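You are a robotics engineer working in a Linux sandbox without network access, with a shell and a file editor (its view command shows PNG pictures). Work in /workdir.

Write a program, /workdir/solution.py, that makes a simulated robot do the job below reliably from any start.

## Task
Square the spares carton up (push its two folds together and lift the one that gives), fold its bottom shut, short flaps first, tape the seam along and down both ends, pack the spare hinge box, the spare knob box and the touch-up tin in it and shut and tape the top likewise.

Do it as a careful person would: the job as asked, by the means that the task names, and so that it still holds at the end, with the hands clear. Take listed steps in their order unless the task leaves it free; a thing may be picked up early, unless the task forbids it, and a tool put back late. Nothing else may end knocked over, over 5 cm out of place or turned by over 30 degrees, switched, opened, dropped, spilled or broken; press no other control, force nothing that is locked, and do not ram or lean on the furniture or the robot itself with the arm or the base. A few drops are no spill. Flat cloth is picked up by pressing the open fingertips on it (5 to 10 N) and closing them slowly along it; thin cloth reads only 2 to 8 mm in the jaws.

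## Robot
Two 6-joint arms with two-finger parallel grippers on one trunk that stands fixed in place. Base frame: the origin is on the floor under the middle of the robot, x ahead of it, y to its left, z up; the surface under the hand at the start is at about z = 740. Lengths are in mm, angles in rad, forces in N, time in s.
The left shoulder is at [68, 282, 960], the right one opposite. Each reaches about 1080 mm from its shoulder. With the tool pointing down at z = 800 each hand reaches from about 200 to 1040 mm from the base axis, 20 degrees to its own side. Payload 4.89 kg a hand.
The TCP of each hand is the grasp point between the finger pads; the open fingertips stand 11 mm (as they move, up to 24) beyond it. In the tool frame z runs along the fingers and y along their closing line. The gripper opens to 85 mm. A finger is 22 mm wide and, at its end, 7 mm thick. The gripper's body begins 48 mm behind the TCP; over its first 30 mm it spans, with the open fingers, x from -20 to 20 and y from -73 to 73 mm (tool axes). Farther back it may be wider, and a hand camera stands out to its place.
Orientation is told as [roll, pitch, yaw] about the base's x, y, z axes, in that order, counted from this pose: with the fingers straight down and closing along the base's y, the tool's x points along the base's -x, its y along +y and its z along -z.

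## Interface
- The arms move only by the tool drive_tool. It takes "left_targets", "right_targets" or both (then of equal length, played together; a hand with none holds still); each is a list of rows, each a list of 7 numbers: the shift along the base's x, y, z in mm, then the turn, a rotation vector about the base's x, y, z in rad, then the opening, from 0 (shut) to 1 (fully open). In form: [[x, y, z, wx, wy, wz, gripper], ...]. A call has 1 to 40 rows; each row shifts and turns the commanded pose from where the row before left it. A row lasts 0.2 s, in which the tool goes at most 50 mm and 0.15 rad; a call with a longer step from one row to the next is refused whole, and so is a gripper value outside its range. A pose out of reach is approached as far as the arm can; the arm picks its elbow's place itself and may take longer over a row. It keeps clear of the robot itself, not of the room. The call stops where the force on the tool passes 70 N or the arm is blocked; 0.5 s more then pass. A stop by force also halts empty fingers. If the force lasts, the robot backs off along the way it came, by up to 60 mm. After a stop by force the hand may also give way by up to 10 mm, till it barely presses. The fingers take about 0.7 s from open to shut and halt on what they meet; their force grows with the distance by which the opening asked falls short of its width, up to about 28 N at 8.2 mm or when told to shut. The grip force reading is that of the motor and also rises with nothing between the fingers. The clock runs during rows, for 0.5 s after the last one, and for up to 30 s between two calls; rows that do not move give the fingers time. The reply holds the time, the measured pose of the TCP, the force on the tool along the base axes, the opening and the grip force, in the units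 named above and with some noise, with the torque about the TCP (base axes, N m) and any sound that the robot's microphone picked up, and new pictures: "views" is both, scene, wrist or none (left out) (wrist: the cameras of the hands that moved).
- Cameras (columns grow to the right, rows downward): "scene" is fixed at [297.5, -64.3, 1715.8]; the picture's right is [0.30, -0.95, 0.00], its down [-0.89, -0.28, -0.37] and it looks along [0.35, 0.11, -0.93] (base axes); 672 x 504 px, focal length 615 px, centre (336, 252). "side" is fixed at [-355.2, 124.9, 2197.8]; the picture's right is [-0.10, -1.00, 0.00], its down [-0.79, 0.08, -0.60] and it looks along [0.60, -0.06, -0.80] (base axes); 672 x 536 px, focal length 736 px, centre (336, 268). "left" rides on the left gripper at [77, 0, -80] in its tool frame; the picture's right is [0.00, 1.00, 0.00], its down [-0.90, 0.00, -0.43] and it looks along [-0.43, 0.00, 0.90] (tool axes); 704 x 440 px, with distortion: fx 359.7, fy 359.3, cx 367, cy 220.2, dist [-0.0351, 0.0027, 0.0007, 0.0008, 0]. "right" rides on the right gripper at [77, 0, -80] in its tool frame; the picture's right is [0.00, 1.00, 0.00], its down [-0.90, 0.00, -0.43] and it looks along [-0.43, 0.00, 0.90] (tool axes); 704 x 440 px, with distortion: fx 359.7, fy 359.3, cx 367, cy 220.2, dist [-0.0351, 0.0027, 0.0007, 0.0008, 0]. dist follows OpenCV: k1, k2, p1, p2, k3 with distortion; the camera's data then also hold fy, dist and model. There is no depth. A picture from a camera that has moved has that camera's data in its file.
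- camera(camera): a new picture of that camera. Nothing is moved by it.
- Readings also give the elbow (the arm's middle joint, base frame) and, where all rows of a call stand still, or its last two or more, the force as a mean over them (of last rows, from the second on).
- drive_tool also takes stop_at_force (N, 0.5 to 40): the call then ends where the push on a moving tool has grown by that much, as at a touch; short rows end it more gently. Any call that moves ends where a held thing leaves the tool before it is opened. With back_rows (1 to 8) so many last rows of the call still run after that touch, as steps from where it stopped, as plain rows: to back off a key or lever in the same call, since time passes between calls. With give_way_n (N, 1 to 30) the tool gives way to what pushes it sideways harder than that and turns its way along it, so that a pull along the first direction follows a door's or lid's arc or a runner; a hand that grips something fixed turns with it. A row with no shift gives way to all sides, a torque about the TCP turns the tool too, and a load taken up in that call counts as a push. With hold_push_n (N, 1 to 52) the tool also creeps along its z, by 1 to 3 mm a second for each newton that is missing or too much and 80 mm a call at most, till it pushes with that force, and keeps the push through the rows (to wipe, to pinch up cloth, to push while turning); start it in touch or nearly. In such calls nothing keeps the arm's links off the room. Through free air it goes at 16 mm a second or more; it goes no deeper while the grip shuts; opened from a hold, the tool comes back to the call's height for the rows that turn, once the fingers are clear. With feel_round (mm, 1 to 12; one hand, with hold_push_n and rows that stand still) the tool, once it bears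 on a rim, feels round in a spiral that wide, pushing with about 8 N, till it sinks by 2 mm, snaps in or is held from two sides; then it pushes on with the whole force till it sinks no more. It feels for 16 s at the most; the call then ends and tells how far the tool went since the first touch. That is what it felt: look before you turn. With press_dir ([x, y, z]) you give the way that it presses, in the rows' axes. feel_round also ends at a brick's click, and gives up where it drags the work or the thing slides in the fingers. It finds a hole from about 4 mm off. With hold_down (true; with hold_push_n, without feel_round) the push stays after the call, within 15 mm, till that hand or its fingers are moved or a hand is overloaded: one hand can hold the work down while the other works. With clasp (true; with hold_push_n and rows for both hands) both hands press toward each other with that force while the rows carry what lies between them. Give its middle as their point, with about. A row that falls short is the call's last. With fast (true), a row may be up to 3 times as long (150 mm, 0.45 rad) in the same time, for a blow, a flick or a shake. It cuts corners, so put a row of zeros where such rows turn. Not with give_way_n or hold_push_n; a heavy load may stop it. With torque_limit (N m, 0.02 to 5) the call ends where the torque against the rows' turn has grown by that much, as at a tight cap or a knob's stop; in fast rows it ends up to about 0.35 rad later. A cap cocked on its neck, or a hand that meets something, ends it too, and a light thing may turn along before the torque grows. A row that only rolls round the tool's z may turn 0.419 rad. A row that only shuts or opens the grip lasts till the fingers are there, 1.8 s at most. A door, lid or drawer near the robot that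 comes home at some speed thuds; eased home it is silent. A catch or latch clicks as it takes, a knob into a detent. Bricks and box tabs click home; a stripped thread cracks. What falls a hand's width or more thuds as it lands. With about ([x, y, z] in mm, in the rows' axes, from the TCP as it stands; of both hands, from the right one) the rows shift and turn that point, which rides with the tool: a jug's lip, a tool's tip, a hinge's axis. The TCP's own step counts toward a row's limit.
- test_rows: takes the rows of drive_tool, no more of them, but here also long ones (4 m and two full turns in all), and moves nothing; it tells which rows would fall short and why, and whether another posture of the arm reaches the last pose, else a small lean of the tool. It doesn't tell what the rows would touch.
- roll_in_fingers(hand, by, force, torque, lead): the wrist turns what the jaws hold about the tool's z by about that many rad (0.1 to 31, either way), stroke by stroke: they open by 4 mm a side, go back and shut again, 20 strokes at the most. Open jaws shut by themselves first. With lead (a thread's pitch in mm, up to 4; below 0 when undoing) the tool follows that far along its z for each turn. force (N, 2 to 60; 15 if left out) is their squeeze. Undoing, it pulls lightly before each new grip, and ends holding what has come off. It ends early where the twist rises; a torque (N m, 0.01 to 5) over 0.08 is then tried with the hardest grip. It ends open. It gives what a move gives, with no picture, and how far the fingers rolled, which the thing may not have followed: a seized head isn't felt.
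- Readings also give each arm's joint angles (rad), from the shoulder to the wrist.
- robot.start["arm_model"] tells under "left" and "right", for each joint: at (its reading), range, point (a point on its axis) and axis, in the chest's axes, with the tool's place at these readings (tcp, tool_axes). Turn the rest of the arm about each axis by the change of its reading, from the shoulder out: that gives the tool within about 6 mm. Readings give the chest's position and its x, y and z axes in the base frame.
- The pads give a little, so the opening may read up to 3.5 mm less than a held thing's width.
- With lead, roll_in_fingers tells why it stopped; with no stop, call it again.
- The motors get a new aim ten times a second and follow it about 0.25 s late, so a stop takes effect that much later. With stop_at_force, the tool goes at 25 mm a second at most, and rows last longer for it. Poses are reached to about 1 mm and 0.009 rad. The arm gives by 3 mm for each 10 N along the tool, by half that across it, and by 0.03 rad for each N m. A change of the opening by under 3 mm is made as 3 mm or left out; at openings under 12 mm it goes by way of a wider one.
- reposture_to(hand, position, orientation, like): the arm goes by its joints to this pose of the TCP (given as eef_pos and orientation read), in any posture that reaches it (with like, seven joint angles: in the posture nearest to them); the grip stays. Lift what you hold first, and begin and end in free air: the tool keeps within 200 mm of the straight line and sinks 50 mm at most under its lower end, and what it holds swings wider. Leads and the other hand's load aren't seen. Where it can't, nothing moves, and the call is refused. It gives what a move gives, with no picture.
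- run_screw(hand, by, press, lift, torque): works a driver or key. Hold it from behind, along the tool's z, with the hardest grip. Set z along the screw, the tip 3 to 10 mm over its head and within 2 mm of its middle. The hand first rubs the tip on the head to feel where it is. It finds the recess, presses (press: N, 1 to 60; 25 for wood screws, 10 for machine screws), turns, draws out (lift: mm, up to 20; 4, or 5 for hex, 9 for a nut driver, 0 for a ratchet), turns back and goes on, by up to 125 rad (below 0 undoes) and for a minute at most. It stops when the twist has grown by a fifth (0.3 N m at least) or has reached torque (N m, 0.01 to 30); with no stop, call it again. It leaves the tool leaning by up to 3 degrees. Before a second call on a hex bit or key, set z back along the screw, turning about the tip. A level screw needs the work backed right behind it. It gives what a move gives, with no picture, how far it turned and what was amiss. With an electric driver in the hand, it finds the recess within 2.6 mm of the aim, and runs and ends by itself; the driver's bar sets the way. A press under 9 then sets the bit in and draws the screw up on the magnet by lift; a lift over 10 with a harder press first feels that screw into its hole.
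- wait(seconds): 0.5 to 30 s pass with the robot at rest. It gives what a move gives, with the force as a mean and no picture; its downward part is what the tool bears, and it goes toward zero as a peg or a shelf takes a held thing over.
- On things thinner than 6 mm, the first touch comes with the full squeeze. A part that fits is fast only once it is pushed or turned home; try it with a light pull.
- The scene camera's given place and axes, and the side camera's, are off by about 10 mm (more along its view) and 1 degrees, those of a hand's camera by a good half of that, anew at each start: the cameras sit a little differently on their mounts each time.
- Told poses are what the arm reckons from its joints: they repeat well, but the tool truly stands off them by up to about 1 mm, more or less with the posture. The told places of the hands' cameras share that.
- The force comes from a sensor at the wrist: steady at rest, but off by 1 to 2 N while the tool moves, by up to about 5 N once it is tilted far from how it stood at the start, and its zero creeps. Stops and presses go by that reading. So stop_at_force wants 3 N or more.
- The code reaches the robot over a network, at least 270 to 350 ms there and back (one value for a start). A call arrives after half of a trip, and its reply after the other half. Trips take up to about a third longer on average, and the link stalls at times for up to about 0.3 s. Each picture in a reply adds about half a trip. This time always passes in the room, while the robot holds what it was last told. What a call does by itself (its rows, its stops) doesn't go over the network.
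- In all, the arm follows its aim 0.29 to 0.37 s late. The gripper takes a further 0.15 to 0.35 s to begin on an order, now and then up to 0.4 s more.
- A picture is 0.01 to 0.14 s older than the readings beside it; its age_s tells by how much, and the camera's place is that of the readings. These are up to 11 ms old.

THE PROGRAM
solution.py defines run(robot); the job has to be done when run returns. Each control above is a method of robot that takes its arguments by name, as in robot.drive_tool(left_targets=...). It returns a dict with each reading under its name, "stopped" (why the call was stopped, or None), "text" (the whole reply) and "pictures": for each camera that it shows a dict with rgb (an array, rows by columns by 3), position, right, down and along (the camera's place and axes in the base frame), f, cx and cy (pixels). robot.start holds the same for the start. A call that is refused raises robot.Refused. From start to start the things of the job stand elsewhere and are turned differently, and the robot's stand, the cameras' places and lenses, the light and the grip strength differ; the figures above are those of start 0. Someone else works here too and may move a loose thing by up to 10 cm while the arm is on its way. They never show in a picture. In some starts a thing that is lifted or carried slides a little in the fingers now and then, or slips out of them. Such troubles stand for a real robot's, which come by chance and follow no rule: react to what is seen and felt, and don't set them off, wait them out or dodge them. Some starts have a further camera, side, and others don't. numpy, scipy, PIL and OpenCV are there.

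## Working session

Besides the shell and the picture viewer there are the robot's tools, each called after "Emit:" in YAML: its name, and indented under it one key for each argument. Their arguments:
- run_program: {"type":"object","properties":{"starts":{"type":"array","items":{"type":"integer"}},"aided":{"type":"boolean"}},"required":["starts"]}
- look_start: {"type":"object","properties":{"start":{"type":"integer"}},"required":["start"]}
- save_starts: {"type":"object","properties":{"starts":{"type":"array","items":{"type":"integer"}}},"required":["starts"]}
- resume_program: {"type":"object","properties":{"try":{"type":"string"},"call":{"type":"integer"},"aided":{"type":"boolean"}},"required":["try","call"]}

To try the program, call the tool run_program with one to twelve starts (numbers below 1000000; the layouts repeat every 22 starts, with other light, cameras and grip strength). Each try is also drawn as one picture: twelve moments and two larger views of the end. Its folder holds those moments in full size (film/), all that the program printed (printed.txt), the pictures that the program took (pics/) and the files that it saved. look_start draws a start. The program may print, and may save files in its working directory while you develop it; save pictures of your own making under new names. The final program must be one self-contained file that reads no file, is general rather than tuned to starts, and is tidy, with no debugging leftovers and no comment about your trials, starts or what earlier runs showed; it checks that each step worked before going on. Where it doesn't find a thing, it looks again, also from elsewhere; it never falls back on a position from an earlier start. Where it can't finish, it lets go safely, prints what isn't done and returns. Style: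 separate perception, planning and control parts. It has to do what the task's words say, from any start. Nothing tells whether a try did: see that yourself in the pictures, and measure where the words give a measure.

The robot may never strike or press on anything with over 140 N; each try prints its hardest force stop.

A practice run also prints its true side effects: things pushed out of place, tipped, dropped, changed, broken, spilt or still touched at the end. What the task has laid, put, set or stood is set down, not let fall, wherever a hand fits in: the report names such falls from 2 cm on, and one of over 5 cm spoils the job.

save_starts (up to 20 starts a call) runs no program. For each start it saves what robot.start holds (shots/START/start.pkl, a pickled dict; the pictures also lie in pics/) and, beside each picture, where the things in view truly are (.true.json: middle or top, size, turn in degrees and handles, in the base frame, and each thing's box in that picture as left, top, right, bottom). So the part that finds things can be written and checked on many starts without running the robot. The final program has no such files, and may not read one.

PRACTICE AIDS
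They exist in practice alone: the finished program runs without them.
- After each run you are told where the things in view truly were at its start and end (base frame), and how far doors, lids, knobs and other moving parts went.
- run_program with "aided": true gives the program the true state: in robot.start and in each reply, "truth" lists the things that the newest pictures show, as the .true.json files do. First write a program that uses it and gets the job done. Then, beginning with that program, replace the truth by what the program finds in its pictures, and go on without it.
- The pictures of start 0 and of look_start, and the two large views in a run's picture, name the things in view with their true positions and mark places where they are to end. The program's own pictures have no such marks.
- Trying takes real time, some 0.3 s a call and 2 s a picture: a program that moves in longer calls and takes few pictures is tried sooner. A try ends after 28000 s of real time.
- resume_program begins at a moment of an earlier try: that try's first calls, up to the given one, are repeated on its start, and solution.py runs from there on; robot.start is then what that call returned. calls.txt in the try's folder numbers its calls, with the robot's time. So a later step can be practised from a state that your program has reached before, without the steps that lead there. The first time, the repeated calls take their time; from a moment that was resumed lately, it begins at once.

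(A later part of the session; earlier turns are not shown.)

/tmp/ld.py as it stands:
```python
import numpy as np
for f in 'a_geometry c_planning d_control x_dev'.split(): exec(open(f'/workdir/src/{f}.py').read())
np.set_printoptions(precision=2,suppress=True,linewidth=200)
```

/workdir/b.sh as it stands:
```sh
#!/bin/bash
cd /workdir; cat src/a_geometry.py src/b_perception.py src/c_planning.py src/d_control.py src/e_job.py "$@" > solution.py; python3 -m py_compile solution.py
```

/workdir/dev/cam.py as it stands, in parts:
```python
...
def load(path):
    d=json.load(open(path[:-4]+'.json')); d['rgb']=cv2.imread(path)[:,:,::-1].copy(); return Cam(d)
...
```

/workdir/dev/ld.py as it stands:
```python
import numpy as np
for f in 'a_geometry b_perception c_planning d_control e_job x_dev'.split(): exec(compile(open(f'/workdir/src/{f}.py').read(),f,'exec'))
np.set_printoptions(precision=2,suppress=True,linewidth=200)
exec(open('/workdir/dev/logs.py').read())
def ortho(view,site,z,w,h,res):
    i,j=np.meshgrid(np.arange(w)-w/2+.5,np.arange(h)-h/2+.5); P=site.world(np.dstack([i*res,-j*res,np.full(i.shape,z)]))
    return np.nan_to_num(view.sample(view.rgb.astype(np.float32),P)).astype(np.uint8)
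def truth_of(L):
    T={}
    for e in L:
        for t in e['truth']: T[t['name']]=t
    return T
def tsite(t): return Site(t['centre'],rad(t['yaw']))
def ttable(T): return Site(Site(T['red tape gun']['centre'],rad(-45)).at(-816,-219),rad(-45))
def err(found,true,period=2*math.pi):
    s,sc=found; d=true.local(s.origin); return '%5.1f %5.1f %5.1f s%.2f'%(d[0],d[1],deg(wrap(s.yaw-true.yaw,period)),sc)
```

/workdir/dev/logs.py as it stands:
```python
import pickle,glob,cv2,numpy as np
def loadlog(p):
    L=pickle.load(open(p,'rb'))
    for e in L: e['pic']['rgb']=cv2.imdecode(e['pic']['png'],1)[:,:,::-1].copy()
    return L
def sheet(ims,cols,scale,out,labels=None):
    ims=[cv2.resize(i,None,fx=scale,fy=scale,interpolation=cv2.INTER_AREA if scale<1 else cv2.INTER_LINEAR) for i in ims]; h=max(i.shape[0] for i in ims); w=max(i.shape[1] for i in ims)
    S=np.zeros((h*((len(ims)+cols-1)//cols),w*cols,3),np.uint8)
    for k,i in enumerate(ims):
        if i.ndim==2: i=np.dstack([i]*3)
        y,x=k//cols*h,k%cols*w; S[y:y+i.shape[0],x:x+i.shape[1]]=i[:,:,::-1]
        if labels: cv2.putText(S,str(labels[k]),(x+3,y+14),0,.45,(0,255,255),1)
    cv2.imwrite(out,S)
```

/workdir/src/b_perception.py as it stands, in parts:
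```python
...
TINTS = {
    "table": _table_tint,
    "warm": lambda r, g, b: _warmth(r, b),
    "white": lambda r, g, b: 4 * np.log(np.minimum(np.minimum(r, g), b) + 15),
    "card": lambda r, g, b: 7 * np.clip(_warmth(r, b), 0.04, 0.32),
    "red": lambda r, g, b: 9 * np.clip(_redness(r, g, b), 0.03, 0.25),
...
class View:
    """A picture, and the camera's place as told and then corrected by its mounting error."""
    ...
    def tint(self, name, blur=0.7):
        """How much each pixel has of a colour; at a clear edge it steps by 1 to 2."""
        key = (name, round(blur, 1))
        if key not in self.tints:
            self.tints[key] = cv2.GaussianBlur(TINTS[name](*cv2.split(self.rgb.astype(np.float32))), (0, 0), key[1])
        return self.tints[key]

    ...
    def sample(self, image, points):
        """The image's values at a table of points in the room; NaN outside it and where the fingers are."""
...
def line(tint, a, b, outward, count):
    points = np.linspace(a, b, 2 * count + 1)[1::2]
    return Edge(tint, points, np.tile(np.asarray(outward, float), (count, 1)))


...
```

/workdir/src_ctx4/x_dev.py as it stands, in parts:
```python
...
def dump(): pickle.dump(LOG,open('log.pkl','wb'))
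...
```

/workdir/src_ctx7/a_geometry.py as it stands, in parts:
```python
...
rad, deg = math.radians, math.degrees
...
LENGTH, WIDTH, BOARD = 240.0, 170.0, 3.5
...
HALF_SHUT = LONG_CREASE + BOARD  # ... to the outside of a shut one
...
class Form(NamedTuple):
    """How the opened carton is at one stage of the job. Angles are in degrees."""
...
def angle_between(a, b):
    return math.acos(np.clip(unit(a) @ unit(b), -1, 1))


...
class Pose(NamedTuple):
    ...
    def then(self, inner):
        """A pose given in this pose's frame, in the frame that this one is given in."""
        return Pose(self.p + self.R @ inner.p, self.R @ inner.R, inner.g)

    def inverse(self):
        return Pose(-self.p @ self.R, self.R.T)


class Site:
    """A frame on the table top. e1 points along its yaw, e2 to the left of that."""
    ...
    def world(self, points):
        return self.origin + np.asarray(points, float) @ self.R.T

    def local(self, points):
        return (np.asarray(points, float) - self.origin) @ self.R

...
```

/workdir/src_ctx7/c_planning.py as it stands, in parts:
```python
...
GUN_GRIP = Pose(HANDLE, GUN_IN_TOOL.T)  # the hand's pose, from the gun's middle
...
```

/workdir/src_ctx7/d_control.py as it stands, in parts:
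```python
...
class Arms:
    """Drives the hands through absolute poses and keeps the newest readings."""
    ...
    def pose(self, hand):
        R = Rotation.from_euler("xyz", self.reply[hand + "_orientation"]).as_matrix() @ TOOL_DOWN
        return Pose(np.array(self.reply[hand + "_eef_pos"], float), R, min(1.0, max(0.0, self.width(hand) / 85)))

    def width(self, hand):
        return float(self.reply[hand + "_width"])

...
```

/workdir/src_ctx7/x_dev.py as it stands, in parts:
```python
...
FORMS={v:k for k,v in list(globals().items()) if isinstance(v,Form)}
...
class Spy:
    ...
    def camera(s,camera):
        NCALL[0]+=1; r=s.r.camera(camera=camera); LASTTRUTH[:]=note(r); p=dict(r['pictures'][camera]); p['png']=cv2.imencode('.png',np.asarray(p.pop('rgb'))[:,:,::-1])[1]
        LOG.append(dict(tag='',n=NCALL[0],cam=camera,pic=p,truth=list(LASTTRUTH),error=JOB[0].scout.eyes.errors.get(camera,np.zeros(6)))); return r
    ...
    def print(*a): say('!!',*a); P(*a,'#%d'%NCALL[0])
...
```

```bash
cd /workdir; grep -n "def tint" -B2 -A28 src/b_perception.py; grep -n "^class Block" -A22 src/a_geometry.py; grep -n "Thing(" src/a_geometry.py; grep -h "tape the" runs/044_start{44,63,100,101}/out.txt | cut -c1-120
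```

```text
71-        self.tints = {}
72-
73:    def tint(self, name, blur=0.7):
74-        """How much each pixel has of a colour; at a clear edge it steps by 1 to 2."""
75-        key = (name, round(blur, 1))
76-        if key not in self.tints:
77-            self.tints[key] = cv2.GaussianBlur(TINTS[name](*cv2.split(self.rgb.astype(np.float32))), (0, 0), key[1])
78-        return self.tints[key]
79-
80-    def directions(self, pixels):
81-        """Where these pixels look, in the camera's own axes."""
82-        flat = cv2.undistortPoints(np.asarray(pixels, float).reshape(-1, 1, 2), self.K, self.dist).reshape(-1, 2)
83-        rays = np.column_stack([flat, np.ones(len(flat))])
84-        return rays / np.linalg.norm(rays, axis=1, keepdims=True)
85-
86-    def sees(self, points):
87-        return np.isfinite(self.sample(self.tint("warm"), points[None])[0])
88-
89-    def sample(self, image, points):
90-        """The image's values at a table of points in the room; NaN outside it and where the fingers are."""
91-        local = (points - self.position).astype(np.float32) @ self.R.astype(np.float32)
92-        depth = np.maximum(local[..., 2], 1.0)
93-        x, y = np.clip(local[..., 0] / depth, -2, 2), np.clip(local[..., 1] / depth, -2, 2)
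94-        (k1, k2, p1, p2, k3), r2 = self.dist.astype(np.float32), x * x + y * y
95-        stretch = 1 + r2 * (k1 + r2 * (k2 + r2 * k3))
96-        u = self.K[0, 0] * (x * stretch + 2 * p1 * x * y + p2 * (r2 + 2 * x * x)) + self.K[0, 2]
97-        v = self.K[1, 1] * (y * stretch + 2 * p2 * x * y + p1 * (r2 + 2 * y * y)) + self.K[1, 2]
98-        if self.camera in HANDS:
99-            u[(y > 0.08) & (np.abs(x) > 0.29)] = -9
100-        return cv2.remap(image, u.astype(np.float32), v.astype(np.float32), cv2.INTER_LINEAR,
101-                         borderValue=(math.nan,) * 4)
--
289-    c, s = np.cos(yaw), np.sin(yaw)
290-
291:    def tints(view, edge, side):
292-        a, b, z = (edge.points + edge.outward * side * spread).T.astype(np.float32)
293-        points = np.stack([x + c * a - s * b, y + s * a + c * b, np.broadcast_to(TABLE_Z + z, (len(x), len(z)))], axis=-1)
294-        blur = max(0.7, 0.35 * spread / pixel_size(view, edge, places.mean(axis=0)))
295-        return view.sample(view.tint(edge.tint, blur), points)
296-
297-    steps = np.hstack([tints(view, edge, -1) - tints(view, edge, 1) for view, edge in sights])
298-    return np.nan_to_num(np.tanh(gain * steps)).mean(axis=1)
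299-
300-
301-class Sighting(NamedTuple):
302-    site: Site
303-    score: float
304-
305-
306-def locate(views, shape, near, reach, swing):
307-    """The best place for a shape within reach (along e1, along e2) and swing (of yaw) of a site."""
308-    sights = [(view, edge) for view in views for edge in shape.seen_from(view, near)]
309-    if not sights:
310-        return Sighting(near, 0.0)
311-    size = max(np.linalg.norm(edge.points[:, :2], axis=1).max() for _, edge in sights)
312-
313-    def grid(extents, step):
314-        ranges = [np.linspace(-extent, extent, 2 * math.ceil(extent * scale / step) + 1)
315-                  for extent, scale in zip(extents, (1, 1, size))]
316-        return np.array(np.meshgrid(*ranges)).reshape(3, -1).T
317-
318-    places = grid((*np.broadcast_to(reach, 2), swing), 1.4 * shape.grain)
319-    places = places @ near.R.T + (*near.origin[:2], near.yaw)
192:class Block(NamedTuple):
193-    """A box to keep clear of."""
194-    middle: np.ndarray
195-    R: np.ndarray
196-    half: np.ndarray
197-
198-    @staticmethod
199-    def on(site, low, high):
200-        low, high = np.array(low, float), np.array(high, float)
201-        return Block(site.world((low + high) / 2), site.R, (high - low) / 2)
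202-
203-    def gap(self, spheres):
204-        d = np.abs((spheres[:, :3] - self.middle) @ self.R) - self.half
205-        outside = np.linalg.norm(np.maximum(d, 0), axis=1) + np.minimum(d.max(axis=1), 0)
206-        return float((outside - spheres[:, 3]).min())
207-
208-    def depths(self, eye, rays):
209-        """How far each ray from a point goes before it meets the box; infinite if it passes."""
210-        walls = (np.outer((-1, 1), self.half)[:, None] - (eye - self.middle) @ self.R) / (rays @ self.R + 1e-9)
211-        near, far = walls.min(axis=0).max(axis=1), walls.max(axis=0).min(axis=1)
212-        return np.where((0 < near) & (near < far), near, np.inf)
213-
214-
42:class Thing(NamedTuple):
52:HINGE_BOX = Thing("spare hinge box", 100.0, 54.0, 40.0)
53:KNOB_BOX = Thing("spare knob box", 85.0, 52.0, 40.0)
54:TIN = Thing("touch-up tin", 52.0, 52.0, 42.0)
56:GUN = Thing("tape gun", 307.0, 125.0, 58.0, hand="right")
57:CARTON = Thing("carton", LENGTH + WIDTH, 2 * HALF_OPEN, 12.0, WIDTH / 2)  # as it lies flat
    tape the right end [37 36 35 35 35 34 35 35]
    tape the top [51 44 41 39 40 40 41 42 42 43 44 44 45 44 44 44 42 42 40 41 41 43 45 41]
    tape the left end [25 26 25 25 24 24 24 25]
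    tape the right end [37 33 34 35 33 34 34 32]
    tape the top [53 44 41 38 40 40 40 41 43 42 44 45 45 44 44 42 39 38 37 32 27 25 24 22]
    tape the left end [32 32 32 33 33 33 33 33]
    tape the right end [36 36 36 35 34 35 35 36]
    tape the top [47 46 45 47 47 47 41 41 42 44 45 46 45 44 43 43 43 44 44 45 46 44 44 42]
    tape the left end [30 31 29 29 29 29 29 29]
    tape the right end [38 35 34 34 33 32 32 32]
    tape the top [47 46 47 47 47 43 40 41 42 42 42 42 42 41 41 42 43 45 45 44 43 40 41 25]
    tape the left end [24 28 28 27 27 27 28 28]
    tape the right end [34 33 32 32 32 32 32 32]
    tape the top [45 42 42 42 40 41 40 40 42 43 45 45 44 44 44 41 33 28 28 31 31 27 24 22]
    tape the left end [21 30 32 31 31 30 30 31]
    tape the right end [36 33 32 32 31 31 30 30]
    tape the top [48 44 45 46 46 42 41 40 41 42 42 42 43 44 44 45 46 46 46 36 26 19 21 27]
    tape the left end [23 34 34 33 33 33 32 32]
    tape the right end [38 37 37 36 37 36 36 36]
    tape the top [52 46 47 46 41 40 44 45 45 46 46 45 45 44 45 46 47 47 45 43 41 41 41 42]
    tape the left end [27 28 27 26 26 25 25 26]
    tape the right end [36 36 35 34 33 34 33 32]
    tape the top [44 43 43 43 41 42 43 43 43 43 42 43 42 44 46 47 48 45 43 42 42 41 41 29]
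    tape the left end [31 33 32 32 33 32 32 33]
```

```bash
cd /workdir; grep -n "^TINTS" -A14 src/b_perception.py; python3 - <<'E'
exec(open('/workdir/dev/ld.py').read())
L=loadlog('/workdir/runs/044_start65/log.pkl'); e=[e for e in L if e['n']==263][0]; im=e['pic']['rgb'].astype(float)
for y in (70,80,90):
    print(y,[im[y-2:y+3,x-3:x+4].mean((0,1)).round().tolist() for x in (315,335,360,375,400,425)])
E
grep -n "#61[4-9]\|#62\|#63" runs/044_start65/out.txt | head; sed -n '614,642p' runs/044_start65/calls.txt | cut -c1-170
```

```text
43:TINTS = {
44-    "table": _table_tint,
45-    "warm": lambda r, g, b: _warmth(r, b),
46-    "white": lambda r, g, b: 4 * np.log(np.minimum(np.minimum(r, g), b) + 15),
47-    "card": lambda r, g, b: 7 * np.clip(_warmth(r, b), 0.04, 0.32),
48-    "red": lambda r, g, b: 9 * np.clip(_redness(r, g, b), 0.03, 0.25),
49-    "blue": lambda r, g, b: 11 * np.clip(_blueness(r, g, b), 0.03, 0.21),
50-    "green": lambda r, g, b: 11 * np.clip(_greenness(r, g, b), 0.01, 0.19),
51-    "red paint": lambda r, g, b: _verdict(_redness(r, g, b), 0.04, 0.18),
52-    "red stripe": lambda r, g, b: _verdict(_redness(r, g, b), 0.0, 0.13),
53-    "blue paint": lambda r, g, b: _verdict(_blueness(r, g, b), 0.04, 0.12),
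54-    "green paint": lambda r, g, b: _verdict(_greenness(r, g, b), 0.02, 0.08),
55-    "tape": lambda r, g, b: 0.4 * _verdict(_warmth(r, b), 0.25, 0.6),
56-    "print": _print_paint,
57-}
70 [[57.0, 35.0, 16.0], [53.0, 32.0, 14.0], [61.0, 29.0, 11.0], [62.0, 29.0, 11.0], [59.0, 36.0, 16.0], [70.0, 45.0, 21.0]]
80 [[59.0, 36.0, 16.0], [53.0, 32.0, 13.0], [61.0, 29.0, 10.0], [62.0, 29.0, 10.0], [57.0, 33.0, 14.0], [69.0, 44.0, 20.0]]
90 [[60.0, 38.0, 17.0], [56.0, 32.0, 14.0], [63.0, 29.0, 10.0], [63.0, 29.0, 10.0], [58.0, 31.0, 12.0], [69.0, 45.0, 21.0]]
319:  seam held -3.1 #614 |l F[-0.8 -0.7 20.7] w69.6 |r F[-1.1 -1.2 -5.5] w23.2 
321:    STOP #639 stopped in row 4 (left hand): the held thing left the tool; the commanded pose is now the measured one [531.9   7.7 988.7] [ 842.4 -206.5 1154.6] 68.4 21.6 t1767
614 1714.2 s drive_tool
615 1718.2 s drive_tool
616 1726.2 s drive_tool
617 1730.4 s drive_tool
618 1732.0 s drive_tool
619 1734.4 s drive_tool
620 1735.9 s drive_tool
621 1737.5 s drive_tool
622 1739.0 s drive_tool
623 1740.5 s drive_tool
624 1742.1 s drive_tool
625 1743.7 s drive_tool
626 1745.2 s drive_tool
627 1746.8 s drive_tool
628 1748.3 s drive_tool
629 1749.9 s drive_tool
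630 1751.5 s drive_tool
631 1753.0 s drive_tool
632 1754.5 s drive_tool
633 1756.1 s drive_tool
634 1757.7 s drive_tool
635 1759.2 s drive_tool
636 1760.8 s drive_tool
637 1762.3 s drive_tool
638 1765.9 s drive_tool
639 1767.3 s drive_tool
640 1769.5 s drive_tool
641 1774.0 s drive_tool
642 1775.9 s drive_tool
```

View /workdir/runs/044_start65/film.png

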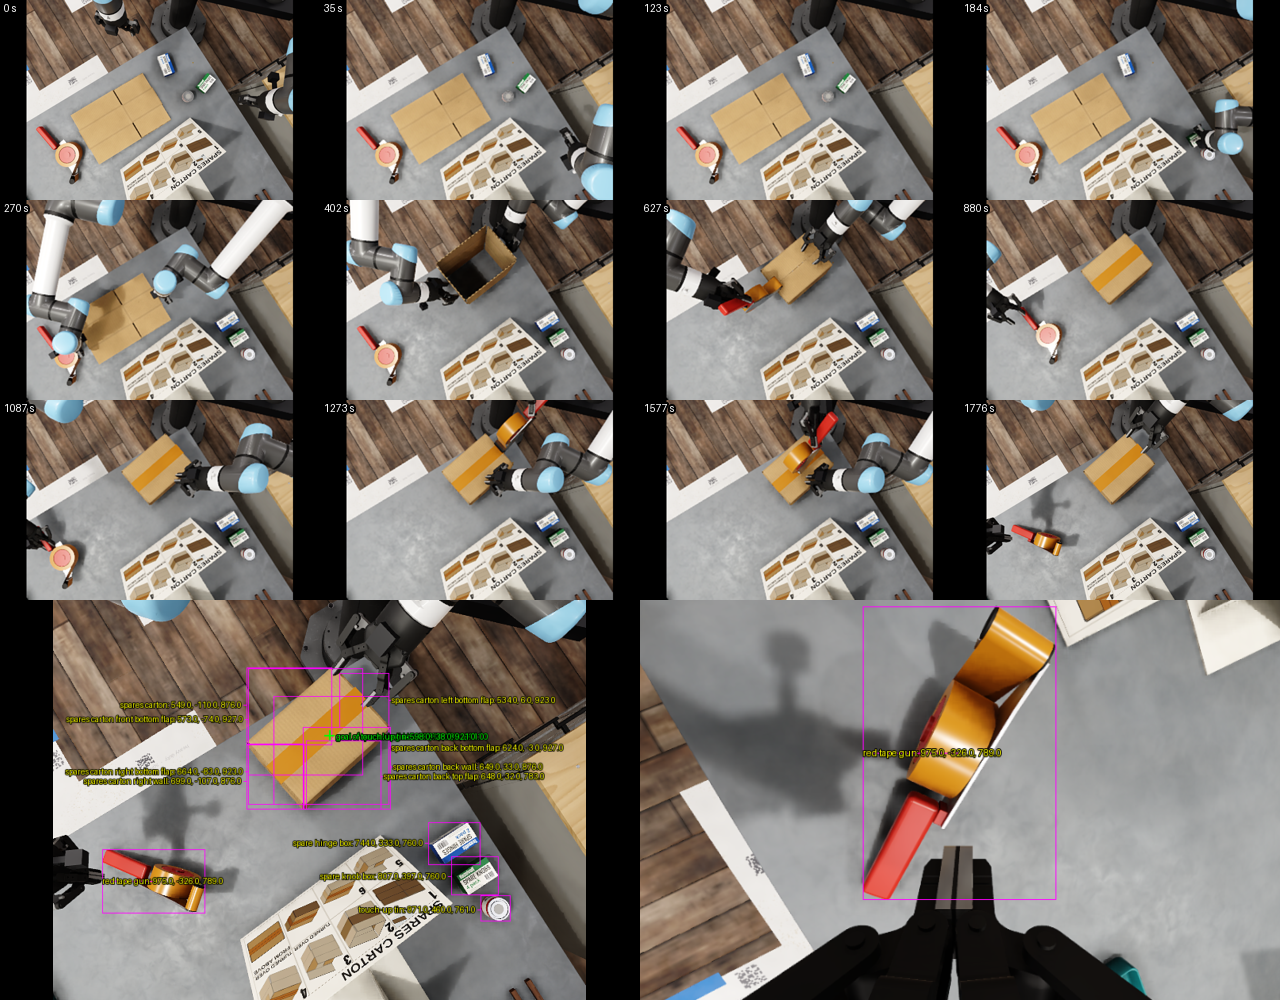

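```bash
cd /workdir; cat > dev/g3.py <<'E'
def run(robot):
    a=Arms(robot); out=[]
    for cam in ('scene','right','left'):
        r=robot.camera(camera=cam); out.append(r['pictures'][cam])
        for t in r.get('truth') or []:
            if 'gun' in t['name']: print(cam,{k:t[k] for k in ('centre','yaw','tilt')})
    p=a.pose('right'); g=p.then(GUN_GRIP.inverse()); print('expected',g.p,deg(angle_between(g.R[:,2],Z)),'tcp',p.p,p.R.round(3).tolist(),a.width('right'),robot.start['right_torque'],robot.start['right_contact_force'])
    pickle.dump(out,open('pics.pkl','wb'))
E
./b.sh src/x_dev.py dev/g3.py
```

```text
(no output)
```

Emit:
resume_program:
  try: "044_start65"
  call: 618
  aided: true

```text
start 65: the program ran to its end; ended at 1734 s after 3 calls; force stops 0; side effects: spares carton back bottom is still touched; spares carton front bottom is still touched; sp gun is still touched; picture: runs/045_start65/film.png
truly, at the start (base frame, mm): spares carton middle [781.0, -109.0, 742.0], turned -45.0 degrees; spare hinge box middle [542.0, -15.0, 760.0], turned 33.0 degrees; spares carton inside top [750.0, -141.0, 828.0], turned -45.0 degrees; spare knob box middle [586.0, 193.0, 760.0], turned 154.0 degrees; touch-up tin middle [669.0, 122.0, 761.0], turned -83.0 degrees; spares carton left bottom flap middle [693.0, -147.0, 749.0], turned to 0.0 degrees (shut 90.0, open 0.0); spares carton front bottom flap middle [715.0, -175.0, 742.0], turned to 0.0 degrees (shut 90.0, open 0.0); spares carton left wall middle [757.0, -84.0, 749.0], turned to 2.0 degrees (shut 90.0, open 0.0); spares carton back bottom flap middle [834.0, -296.0, 752.0], turned to 0.0 degrees (shut 90.0, open 0.0); carton leaflet middle [987.0, 94.0, 873.0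], turned -41.0 degrees
truly, at the end (base frame, mm): spares carton middle [554.0, -113.0, 876.0], turned -35.0 degrees; spare hinge box middle [744.0, 333.0, 760.0], turned -45.0 degrees; spares carton inside top [603.0, -41.0, 921.0], turned -35.0 degrees; spare knob box middle [807.0, 397.0, 760.0], turned 135.0 degrees; touch-up tin middle [871.0, 460.0, 761.0], turned -158.0 degrees; spares carton left bottom flap middle [539.0, 3.0, 923.0], turned to 90.0 degrees (shut 90.0, open 0.0); spares carton front bottom flap middle [578.0, -77.0, 927.0], turned to 90.2 degrees (shut 90.0, open 0.0); spares carton left wall middle [503.0, 28.0, 876.0], turned to 89.5 degrees (shut 90.0, open 0.0); spares carton back bottom flap middle [629.0, -6.0, 927.0], turned to 90.3 degrees (shut 90.0, open 0.0); spares carton back wall middle [653.0, 30.0, 876.0], turned to 90.5 degrees (shut 90.0, open 0.0); spares carton right bottom flap middle [668.0, -86.0, 923.0], turned to 90.0 degrees (shut 90.0, open 0.0); red tape gun middle [775.0, -254.0, 919.0], turned -162.0 degrees; spares carton left top flap middle [503.0, 28.0, 787.0], turned to -0.0 degrees (shut 90.0, open 0.0); spares carton front top flap middle [554.0, -112.0, 783.0], turned to 0.5 degrees (shut 90.0, open 0.0); spares carton back top flap middle [652.0, 28.0, 783.0], turned to 1.8 degrees (shut 90.0, open 0.0); spares carton right wall middle [704.0, -111.0, 876.0], turned to 89.5 degrees (shut 90.0, open 0.0)
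truly, parts that move: spares carton left bottom flap turns from 90 (shut) to 0 (open) degrees: 0 at the start, 0 to 163.5 on the way, 90 at the end; spares carton front bottom flap turns from 90 (shut) to 0 (open) degrees: 0 at the start, 0 to 90.3 on the way, 90.2 at the end; spares carton left wall turns from 90 (shut) to 0 (open) degrees: 2 at the start, 2 to 128.2 on the way, 89.5 at the end; spares carton back bottom flap turns from 90 (shut) to 0 (open) degrees: 0 at the start, 0 to 90.3 on the way, 90.3 at the end; spares carton left top flap turns from 90 (shut) to 0 (open) degrees: 0 at the start, 0 to 0 on the way, -0 at the end; spares carton front top flap turns from 90 (shut) to 0 (open) degrees: 0 at the start, 0 to 0.9 on the way, 0.5 at the end; spares carton back wall turns from 90 (shut) to 0 (open) degrees: 178 at the start, 51.8 to 178 on the way, 90.5 at the end; spares carton right bottom flap turns from 90 (shut) to 0 (open) degrees: -0 at the start, -0 to 165.2 on the way, 90 at the end
scene {'centre': [775.0, -254.0, 919.0], 'yaw': -162.0, 'tilt': 62}
right {'centre': [775.0, -254.0, 919.0], 'yaw': -162.0, 'tilt': 62}
left {'centre': [775.0, -254.0, 919.0], 'yaw': -162.0, 'tilt': 62}
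expected [ 837.9 -202.7  961.6] 89.91940227741301 tcp [ 849.3 -210.5 1018.3] [[-0.699, -0.711, 0.073], [-0.421, 0.493, 0.762], [-0.578, 0.502, -0.644]] 21.6 [0.41, -0.49, -0.13] [-0.7, -0.1, -5.3]
```

```bash
cd /workdir; python3 - <<'E'
import pickle,cv2,numpy as np
P=pickle.load(open('runs/045_start65/pics.pkl','rb'))
exec(open('/workdir/dev/ld.py').read())
sheet([cv2.resize(np.asarray(p['rgb']),(704,440)) for p in P],2,0.8,'/workdir/v/a.png',['scene','right','left'])
E
grep -n "def sheet" -A8 dev/ld.py
```

```text
(no output)
```

View /workdir/v/a.png

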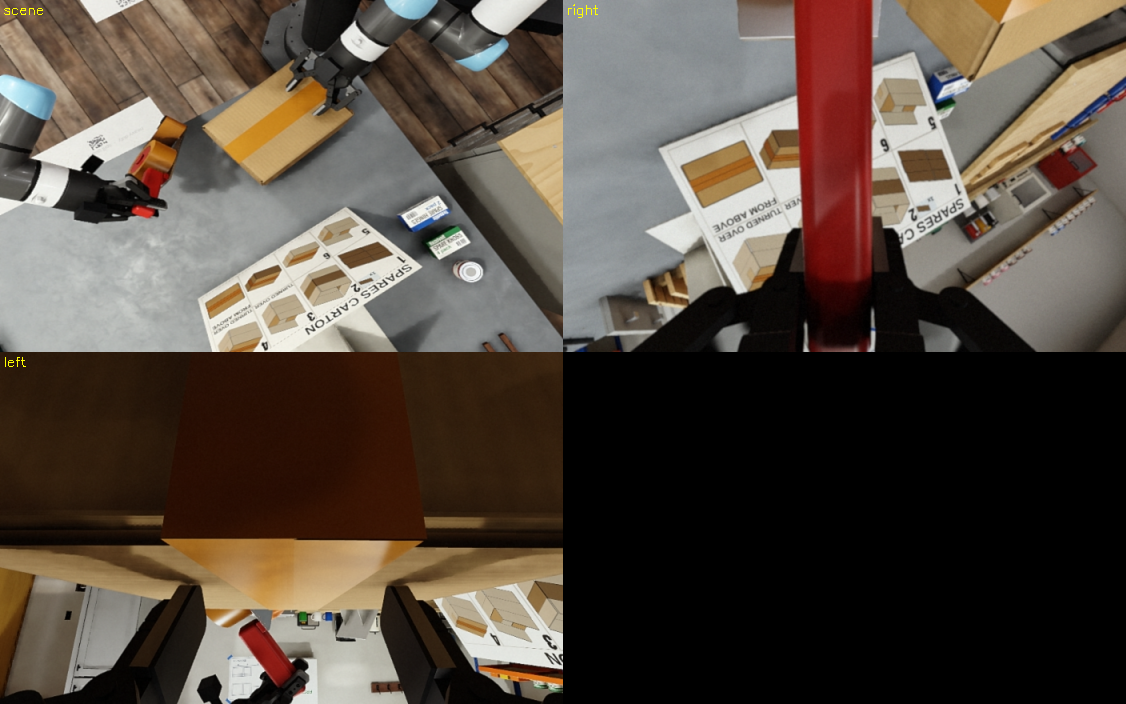

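```bash
cd /workdir; ls runs/044_start65 runs/045_start65; ls runs/044_start65/film; grep -n "^class BodyFit" -A125 src/b_perception.py | cut -d- -f2- | cut -c1-150
```

```text
runs/044_start65:
calls.txt
film
film.png
log.pkl
out.txt
pics
printed.txt
solution.py
states.pkl

runs/045_start65:
calls.txt
film
film.png
pics
pics.pkl
printed.txt
solution.py
00_0s.png
01_35s.png
02_123s.png
03_184s.png
04_270s.png
05_402s.png
06_627s.png
07_880s.png
08_1087s.png
09_1273s.png
10_1577s.png
11_1776s.png
468:class BodyFit:
    """Finds the pose in which a thing best covers its colours in some views; blocks may hide parts of it."""

    def __init__(self, thing, views, blocks):
        self.thing, self.views, self.random = thing, views, np.random.default_rng(0)
        self.rays, self.depths = [], []
        for view in views:
            rows, columns = view.rgb.shape[:2]
            rays = view.directions(np.dstack(np.meshgrid(np.arange(0, columns, 2), np.arange(0, rows, 2)))) @ view.R.T
            depths = np.min([np.full(len(rays), 5000), *(block.depths(view.position, rays) for block in blocks)], axis=0)
            self.rays.append(rays)
            self.depths.append(cv2.resize(depths.reshape(rows // 2, -1).astype(np.float32), (columns, rows)))

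    def evidence(self, p, R, blur, thinning=1):
        """For each pose and patch, how much of what the views show agrees with it, and how much they show."""
        sums = np.zeros((2, len(p), len(BODIES[self.thing])))
        turns = R.transpose(0, 2, 1).astype(np.float32)
        for k, (tint, points, normals) in enumerate(BODIES[self.thing]):
            points, normals = p[:, None].astype(np.float32) + points[::thinning] @ turns, normals[::thinning] @ turns
            for view, depths in zip(self.views, self.depths):
                sight = view.position.astype(np.float32) - points
                distance = np.sqrt(np.einsum("ijk,ijk->ij", sight, sight))
                verdict, free = np.moveaxis(np.nan_to_num(view.sample(np.dstack([view.tint(tint, blur), depths]), points)), 2, 0)
                weight = np.maximum(np.einsum("ijk,ijk->ij", normals, sight) / distance, 0) * (distance < free + 8)
                sums[:, :, k] += (weight * verdict).sum(axis=1), weight.sum(axis=1)
        return sums

    def seeds(self, near, reach, count=6000):
        """Random poses that put some point of the thing's telltale colour on a pixel of that colour."""
        tint, points, _ = BODIES[self.thing][0]
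        eyes, rays = [], []
        for view, all_rays in zip(self.views, self.rays):
            lit = (view.tint(tint)[::2, ::2].ravel() > 0) & (all_rays[:, 2] < -0.3)
            lit &= np.linalg.norm(np.cross(near - view.position, all_rays), axis=1) < reach
            eyes += [view.position] * lit.sum()
            rays += list(all_rays[lit])
        if not rays:
            return None
        pick = self.random.integers(len(rays), size=count)
        eyes, rays = np.array(eyes)[pick], np.array(rays)[pick]
        R = Rotation.random(count, self.random).as_matrix()
        R[::4] = Rotation.from_rotvec(np.outer(self.random.uniform(0, 2 * math.pi, len(R[::4])), Z)).as_matrix()
        feet = self.random.uniform(0, 190, count) * self.random.choice([0, 0, 0, 0.5, 1], count)
        offsets = np.einsum("ijk,ik->ij", R, points[self.random.integers(len(points), size=count)])
        heights = TABLE_Z + feet + under_middle(self.thing, R) + offsets[:, 2]
        return eyes + rays * ((heights - eyes[:, 2]) / rays[:, 2])[:, None] - offsets, R

    def improve(self, p, R, step, thinning):
        """Moves each pose toward the best of some random ones about a step away."""
        levers = np.sqrt(SKINS[self.thing].var(axis=0).sum() - SKINS[self.thing].var(axis=0))

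        def stepped(steps):
            turns = Rotation.from_rotvec((steps[..., 3:] / levers).reshape(-1, 3)).as_matrix()
            new_R = np.repeat(R, steps.shape[1], axis=0) @ turns
            new_p = (p[:, None] + steps[..., :3]).reshape(-1, 3)
            new_p[:, 2] = np.maximum(new_p[:, 2], TABLE_Z + under_middle(self.thing, new_R))
            return new_p, new_R

        steps = self.random.normal(0, step, (len(p), 24, 6))
        steps = np.concatenate([steps, -steps], axis=1)
        agreement = self.evidence(*stepped(steps), max(1.5, step * 0.6), thinning)[0].sum(axis=1).reshape(len(p), -1)
        best = np.argsort(-agreement, axis=1)[:, :8, None]
        return stepped(np.take_along_axis(steps, best, axis=1).mean(axis=1, keepdims=True))

    def find(self, near, reach):
        """The best pose within reach of a point, and its score."""
        seeds = self.seeds(near, reach)
        if seeds is None:
            return Pose(near, np.eye(3)), 0.0
        p, R = seeds
        for keep, step, thinning, rounds in ((60, 9, 6, 6), (20, 6, 4, 8), (8, 3.5, 2, 12), (3, 2, 1, 16), (1, 1, 1, 16)):
            best = np.argsort(-self.evidence(p, R, max(1.5, step * 0.6), thinning)[0].sum(axis=1))[:keep]
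            p, R = p[best], R[best]
            for _ in range(rounds):
                p, R = self.improve(p, R, step, thinning)
        agreed, shown = self.evidence(p, R, 1.0)[:, 0]
        score = min(agreed.sum() / (shown.sum() + 30), agreed[0] / (shown[0] + 5))
        return settled(self.thing, Pose(p[0], R[0])), float(score)
```

```bash
cd /workdir; sed -n 40,75p src/a_geometry.py; sed -n 75,232p src/a_geometry.py | grep -n "^def \|^class \|    def " ; sed -n 20,42p src/b_perception.py
```

```text
class Thing(NamedTuple):
    """Something that lies loose on the table."""
    name: str
    length: float
    width: float
    height: float
    middle: float = 0.0  # how far its middle lies along its length from its frame's origin
    hand: str = "left"  # the hand that deals with it


HINGE_BOX = Thing("spare hinge box", 100.0, 54.0, 40.0)
KNOB_BOX = Thing("spare knob box", 85.0, 52.0, 40.0)
TIN = Thing("touch-up tin", 52.0, 52.0, 42.0)
ITEMS = (HINGE_BOX, KNOB_BOX, TIN)
GUN = Thing("tape gun", 307.0, 125.0, 58.0, hand="right")
CARTON = Thing("carton", LENGTH + WIDTH, 2 * HALF_OPEN, 12.0, WIDTH / 2)  # as it lies flat


class Form(NamedTuple):
    """How the opened carton is at one stage of the job. Angles are in degrees."""
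    middle: float  # the height of the middle of its walls
    top: float
    upper: tuple = (0, 0)  # how far the short and the long flaps are bent in
    lower: tuple = (0, 0)
    lying: bool = False  # on a long wall, with the upper flaps toward the robot
    skew: float = 90.0  # between its walls


SPRUNG, SHUT = (90, 46), (90, 90)
TUBES = tuple(Form(HALF_WIDE, 7 + WIDTH * math.sin(rad(skew)), lying=True, skew=skew) for skew in range(40, 80, 5))
UPTURNED_OPEN = Form(HALF_OPEN, 2 * HALF_OPEN)
UPTURNED_FOLDED = UPTURNED_OPEN._replace(upper=SPRUNG)
UPTURNED_SHUT = Form(HALF_OPEN, HALF_OPEN + HALF_SHUT, upper=SHUT)
ON_ITS_SIDE = Form(HALF_WIDE, 2 * HALF_WIDE, lower=SHUT, lying=True)
7:class Trouble(Exception):
11:def other_hand(hand):
15:def unit(v):
20:def turn(axis, angle):
24:def turn_by(vector):
28:def turn_between(R_from, R_to):
33:def turn_onto(a, b):
38:def angle_between(a, b):
42:def axes(z, x):
49:def wrap(angle, period=2 * math.pi):
53:class Pose(NamedTuple):
59:    def moved(self, shift):
62:    def backed(self, distance):
65:    def opened(self, g):
68:    def then(self, inner):
72:    def inverse(self):
76:class Site:
79:    def __init__(self, origin, yaw):
86:    def at(self, a, b, z=0.0):
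89:    def world(self, points):
92:    def local(self, points):
95:    def shifted(self, a, b, yaw=0.0):
98:    def towards(self, other, share):
102:    def distance(self, other):
105:    def is_near(self, other, distance, degrees):
109:def flat_pose(thing, site, foot=0.0):
114:def site_under(pose):
118:class Block(NamedTuple):
125:    def on(site, low, high):
129:    def gap(self, spheres):
134:    def depths(self, eye, rays):
141:def carton_panels(form):

def _verdict(measure, no, yes):
    """-1 where a measure says no, 1 where it says yes, and a ramp between."""
    return np.clip(2 * (measure - no) / (yes - no) - 1, -1, 1)


def _table_tint(r, g, b):
    """Likeness to the grey that most of the picture's middle greys have."""
    grey = (np.abs(_warmth(r, b)) < 0.12) & (g > 85) & (g < 200)
    light, warmth = np.log(g + 10), _warmth(r, b)
    off = np.hypot((light - np.median(light[grey])) / 0.3, (warmth - np.median(warmth[grey])) / 0.1)
    return -2 * np.clip(off - 0.5, 0, 1)


def _print_paint(r, g, b):
    """Likeness to a label or a lid: without colour, and bright or full of fine contrast."""
    light = np.log(g + 15)
    detail = cv2.GaussianBlur(np.abs(cv2.GaussianBlur(light, (0, 0), 0.8) - cv2.GaussianBlur(light, (0, 0), 3)), (0, 0), 2)
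    colour = np.maximum(np.abs(_warmth(r, b)), 2 * _greenness(r, g, b))
    lively = np.maximum(_verdict(detail, 0.015, 0.06), _verdict(g, 175, 215))
    return np.minimum(_verdict(colour, 0.28, 0.14), np.maximum(lively, -0.4))
```

```bash
cd /workdir; cat dev/ld.py | cut -c1-220; grep -n "GUN_STANDING\|^HANDLE\|^ROLL" src/*.py | cut -c1-200; sed -n 1,19p src/b_perception.py; grep -n "^class Eyes" -A32 src/b_perception.py | cut -d- -f2-; cat dev/lay.py | cut -c1-200
```

```text
import numpy as np
for f in 'a_geometry b_perception c_planning d_control e_job x_dev'.split(): exec(compile(open(f'/workdir/src/{f}.py').read(),f,'exec'))
np.set_printoptions(precision=2,suppress=True,linewidth=200)
exec(open('/workdir/dev/logs.py').read())
def ortho(view,site,z,w,h,res):
    i,j=np.meshgrid(np.arange(w)-w/2+.5,np.arange(h)-h/2+.5); P=site.world(np.dstack([i*res,-j*res,np.full(i.shape,z)]))
    return np.nan_to_num(view.sample(view.rgb.astype(np.float32),P)).astype(np.uint8)
def truth_of(L):
    T={}
    for e in L:
        for t in e['truth']: T[t['name']]=t
    return T
def tsite(t): return Site(t['centre'],rad(t['yaw']))
def ttable(T): return Site(Site(T['red tape gun']['centre'],rad(-45)).at(-816,-219),rad(-45))
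def err(found,true,period=2*math.pi):
    s,sc=found; d=true.local(s.origin); return '%5.1f %5.1f %5.1f s%.2f'%(d[0],d[1],deg(wrap(s.yaw-true.yaw,period)),sc)
src/a_geometry.py:36:ROLLER, ROLLER_RADIUS = np.array([141.5, -50.5, 0.0]), 12.0
src/a_geometry.py:37:ROLL, ROLL_RADIUS = np.array([36.6, 10.0, 0.0]), 54.0
src/a_geometry.py:38:HANDLE, HANDLE_WIDTH, HANDLE_HEIGHT = np.array([-56.0, -16.5, 0.0]), 23.3, 26.0
src/a_geometry.py:39:GUN_STANDING = -np.array([0.769, 0.639, 0.0])  # which way is up when it stands on its roll and its roller
src/c_planning.py:681:        return [Z, GUN_STANDING, up]
src/d_control.py:420:ROLLING_PUSH = 5.8
# ======================================================================================
# Perception: cameras
# ======================================================================================

def _warmth(r, b):
    return (r - b) / (r + b + 20)


def _redness(r, g, b):
    return np.minimum(r + b - 2 * g, r - b) / (r + g + b + 30)


def _blueness(r, g, b):
    return (b - np.maximum(r, g)) / (r + g + b + 30)


def _greenness(r, g, b):
    return (g - np.maximum(r, b)) / (r + g + b + 30)

147:class Eyes:
    """Takes pictures, and knows how the hands' cameras sit on their mounts."""

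    def __init__(self, robot):
        self.robot, self.errors = robot, {}
        self.fixed_cameras = [camera for camera in ("scene", "side") if camera in robot.start["pictures"]]

    def view(self, camera):
        picture = self.robot.camera(camera=camera)["pictures"][camera]
        return View(camera, picture, self.errors.get(camera, np.zeros(6)))

    def calibrate(self, views):
        """Learns the mounting errors from these views and returns them corrected."""
        self.errors = mounting_errors(views)
        return [View(view.camera, view.picture, self.errors[view.camera]) for view in views]


# ======================================================================================
# Perception: finding things by their outlines
# ======================================================================================

class Edge(NamedTuple):
    """Points along an edge in a thing's own frame, and the ways from them in which a tint falls off."""
    tint: str
    points: np.ndarray
    outward: np.ndarray


class Shape(NamedTuple):
    """A thing's edges, how coarsely it can be searched for, and the score from which it counts as seen."""
    edges: list
    grain: float
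    enough: float
exec(open('/workdir/dev/ld.py').read())
import json,glob,time
def truth(k):
    T={}
    for kk in (k+22,k):
      for f in glob.glob(f'/workdir/shots/{kk}/**/*.true.json',recursive=True):
        d=json.load(open(f)); d=d if isinstance(d,list) else d.get('things') or list(d.values())[0]
        for t in d: T[t['name']]=t
    return T
GP=json.load(open('/workdir/gunpos.json'))
def layout(k):
    T=truth(k); g=T.get('red tape gun') or dict(centre=GP[str(k)],yaw=55)
    table=Site(Site(g['centre'],rad(-45)).at(-816,-219),rad(-45)); return T,table,tsite(g)
class FakeRobot:
    class Refused(Exception): pass
    def __init__(s):
        s.P={h:rest_pose(h).opened(1.0) for h in HANDS}; s.start=s.reply(); s.rows=0; s.top=0
    def reply(s,stopped=None):
        r=dict(stopped=stopped,time_s=0,pictures={})
        for h,p in s.P.items(): r.update({h+'_eef_pos':p.p,h+'_orientation':Rotation.from_matrix(p.R@TOOL_DOWN.T).as_euler('xyz'),h+'_width':85*p.g+12,h+'_contact_force':np.zeros(3)})
        return r
    def drive_tool(s,**k):
        for h in HANDS:
            for r in k.get(h+'_targets',[]):
                p=s.P[h]; s.P[h]=Pose(p.p+r[:3],turn_by(r[3:6])@p.R,r[6]); s.rows+=1; s.top=max(s.top,s.P[h].p[2]-740)
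                assert np.linalg.norm(r[:3])<=50 and np.linalg.norm(r[3:6])<=.15
        return s.reply()
    def put(s,arms,**poses):
        s.P.update(poses); arms.reply=s.reply(); arms.aim.update(poses)
    def stat(s):
        x='%d/%.0f'%(s.rows,s.top); s.rows=s.top=0; return x
def trace(tag,arms,truth=False):
    if tag.startswith('no level'): print('<NOLEVEL>',end='')
```

```bash
cd /workdir; cat dev/logs.py | cut -c1-250; cat > /tmp/t10.py <<'E'
exec(open('/workdir/dev/ld.py').read())
import glob
TINTS['amber']=lambda r,g,b: np.log((r+4)/(g+4))
def feats(views,site,middle,part):
    top,end=middle+HALF_SHUT,LENGTH/2+BOARD
    P={'R':((end,0,top-10),(end,0,top-48),X,8),'T':((end-5,0,top),(5-end,0,top),Z,24),'L':((-end,0,top-10),(-end,0,top-48),-X,8)}[part]
    edge=line('warm',*P); out=[]
    for view in views:
        if (site.local(view.position)-edge.points[0])@edge.outward[0]>0:
            pts=site.world(edge.points[:,None]+np.outer([-12,-7,7,12,-42,-36,36,42],Y)); o=[]
            for t in('warm','amber'):
                w=view.sample(view.tint(t),pts); o.append(np.abs(w[:,:4]-w[:,4:].mean(axis=1,keepdims=True)).mean(axis=1))
            out.append(o+[(o[0]+o[1])])
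    return np.nan_to_num(out).max(axis=0) if out else None
res={}
for r in sorted(glob.glob('/workdir/runs/04[1-4]*/log.pkl')):
    L=[e for e in loadlog(r) if e.get('tag')=='carton']
    for a,b in zip(L,L[1:]):
        if a['cam']=='left' and b['cam']=='right' and b['n']==a['n']+1:
            form=Form(*a['form']); name=FORMS.get(form,'')
            if not('SHUT' in name or 'FOLDED' in name): continue
            views=[View(e['cam'],e['pic'],e['error']) for e in(a,b)]; site=Site(*a['site'])
            for part in 'RTL':
                f=feats(views,site,form.middle,part)
                if f is not None: res.setdefault(('SHUT' in name,part),[]).append((r[14:-8],a['n'],f.min(axis=1),np.median(f,axis=1),f.max(axis=1)))
for k,v in sorted(res.items()):
    if k==(False,'T'): continue
    print(k,len(v))
    if k[0]:
        for x in sorted(v,key=lambda x:x[2][2])[:7]: print('   ',x[0],x[1],'min',x[2],'med',x[3])
    else: print('   max of min',np.max([x[2] for x in v],axis=0),'max of med',np.max([x[3] for x in v],axis=0),'max',np.max([x[4] for x in v],axis=0))
E
python3 /tmp/t10.py
```

```text
import pickle,glob,cv2,numpy as np
def loadlog(p):
    L=pickle.load(open(p,'rb'))
    for e in L: e['pic']['rgb']=cv2.imdecode(e['pic']['png'],1)[:,:,::-1].copy()
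    return L
def sheet(ims,cols,scale,out,labels=None):
    ims=[cv2.resize(i,None,fx=scale,fy=scale,interpolation=cv2.INTER_AREA if scale<1 else cv2.INTER_LINEAR) for i in ims]; h=max(i.shape[0] for i in ims); w=max(i.shape[1] for i in ims)
    S=np.zeros((h*((len(ims)+cols-1)//cols),w*cols,3),np.uint8)
    for k,i in enumerate(ims):
        if i.ndim==2: i=np.dstack([i]*3)
        y,x=k//cols*h,k%cols*w; S[y:y+i.shape[0],x:x+i.shape[1]]=i[:,:,::-1]
        if labels: cv2.putText(S,str(labels[k]),(x+3,y+14),0,.45,(0,255,255),1)
    cv2.imwrite(out,S)
(False, 'L') 25
   max of min [0.03 0.06 0.09] max of med [0.03 0.07 0.1 ] max [0.16 0.16 0.32]
(False, 'R') 25
   max of min [0.05 0.07 0.13] max of med [0.06 0.07 0.13] max [0.06 0.09 0.15]
(True, 'L') 39
    042_start44 641 min [0. 0. 0.] med [0.03 0.03 0.06]
    042_start44 628 min [0. 0. 0.] med [0.03 0.03 0.05]
    042_start44 506 min [0.   0.   0.01] med [0.03 0.02 0.05]
    042_start44 624 min [0.   0.   0.01] med [0.03 0.03 0.05]
    042_start44 510 min [0.   0.   0.01] med [0.03 0.03 0.06]
    041_start9 469 min [0.   0.   0.01] med [0.06 0.05 0.11]
    043_start61 384 min [0.01 0.02 0.03] med [0.02 0.02 0.05]
(True, 'R') 39
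    043_start61 384 min [0.06 0.04 0.1 ] med [0.06 0.04 0.1 ]
    044_start100 259 min [0.29 0.23 0.53] med [0.3  0.24 0.54]
    044_start100 247 min [0.32 0.22 0.54] med [0.33 0.23 0.55]
    041_start9 238 min [0.31 0.24 0.55] med [0.32 0.26 0.59]
    041_start9 252 min [0.26 0.29 0.55] med [0.28 0.31 0.58]
    041_start9 469 min [0.29 0.27 0.56] med [0.31 0.29 0.6 ]
    041_start9 557 min [0.29 0.29 0.58] med [0.32 0.31 0.63]
(True, 'T') 39
    043_start61 384 min [0.03 0.02 0.06] med [0.12 0.16 0.29]
    042_start61 277 min [0.09 0.06 0.15] med [0.19 0.13 0.32]
    042_start12 274 min [0.1  0.06 0.16] med [0.18 0.11 0.29]
    044_start100 259 min [0.1  0.06 0.17] med [0.23 0.12 0.35]
    044_start3 252 min [0.12 0.05 0.18] med [0.33 0.18 0.52]
    044_start101 255 min [0.12 0.05 0.2 ] med [0.23 0.13 0.36]
    041_start9 238 min [0.13 0.07 0.2 ] med [0.36 0.18 0.55]
```

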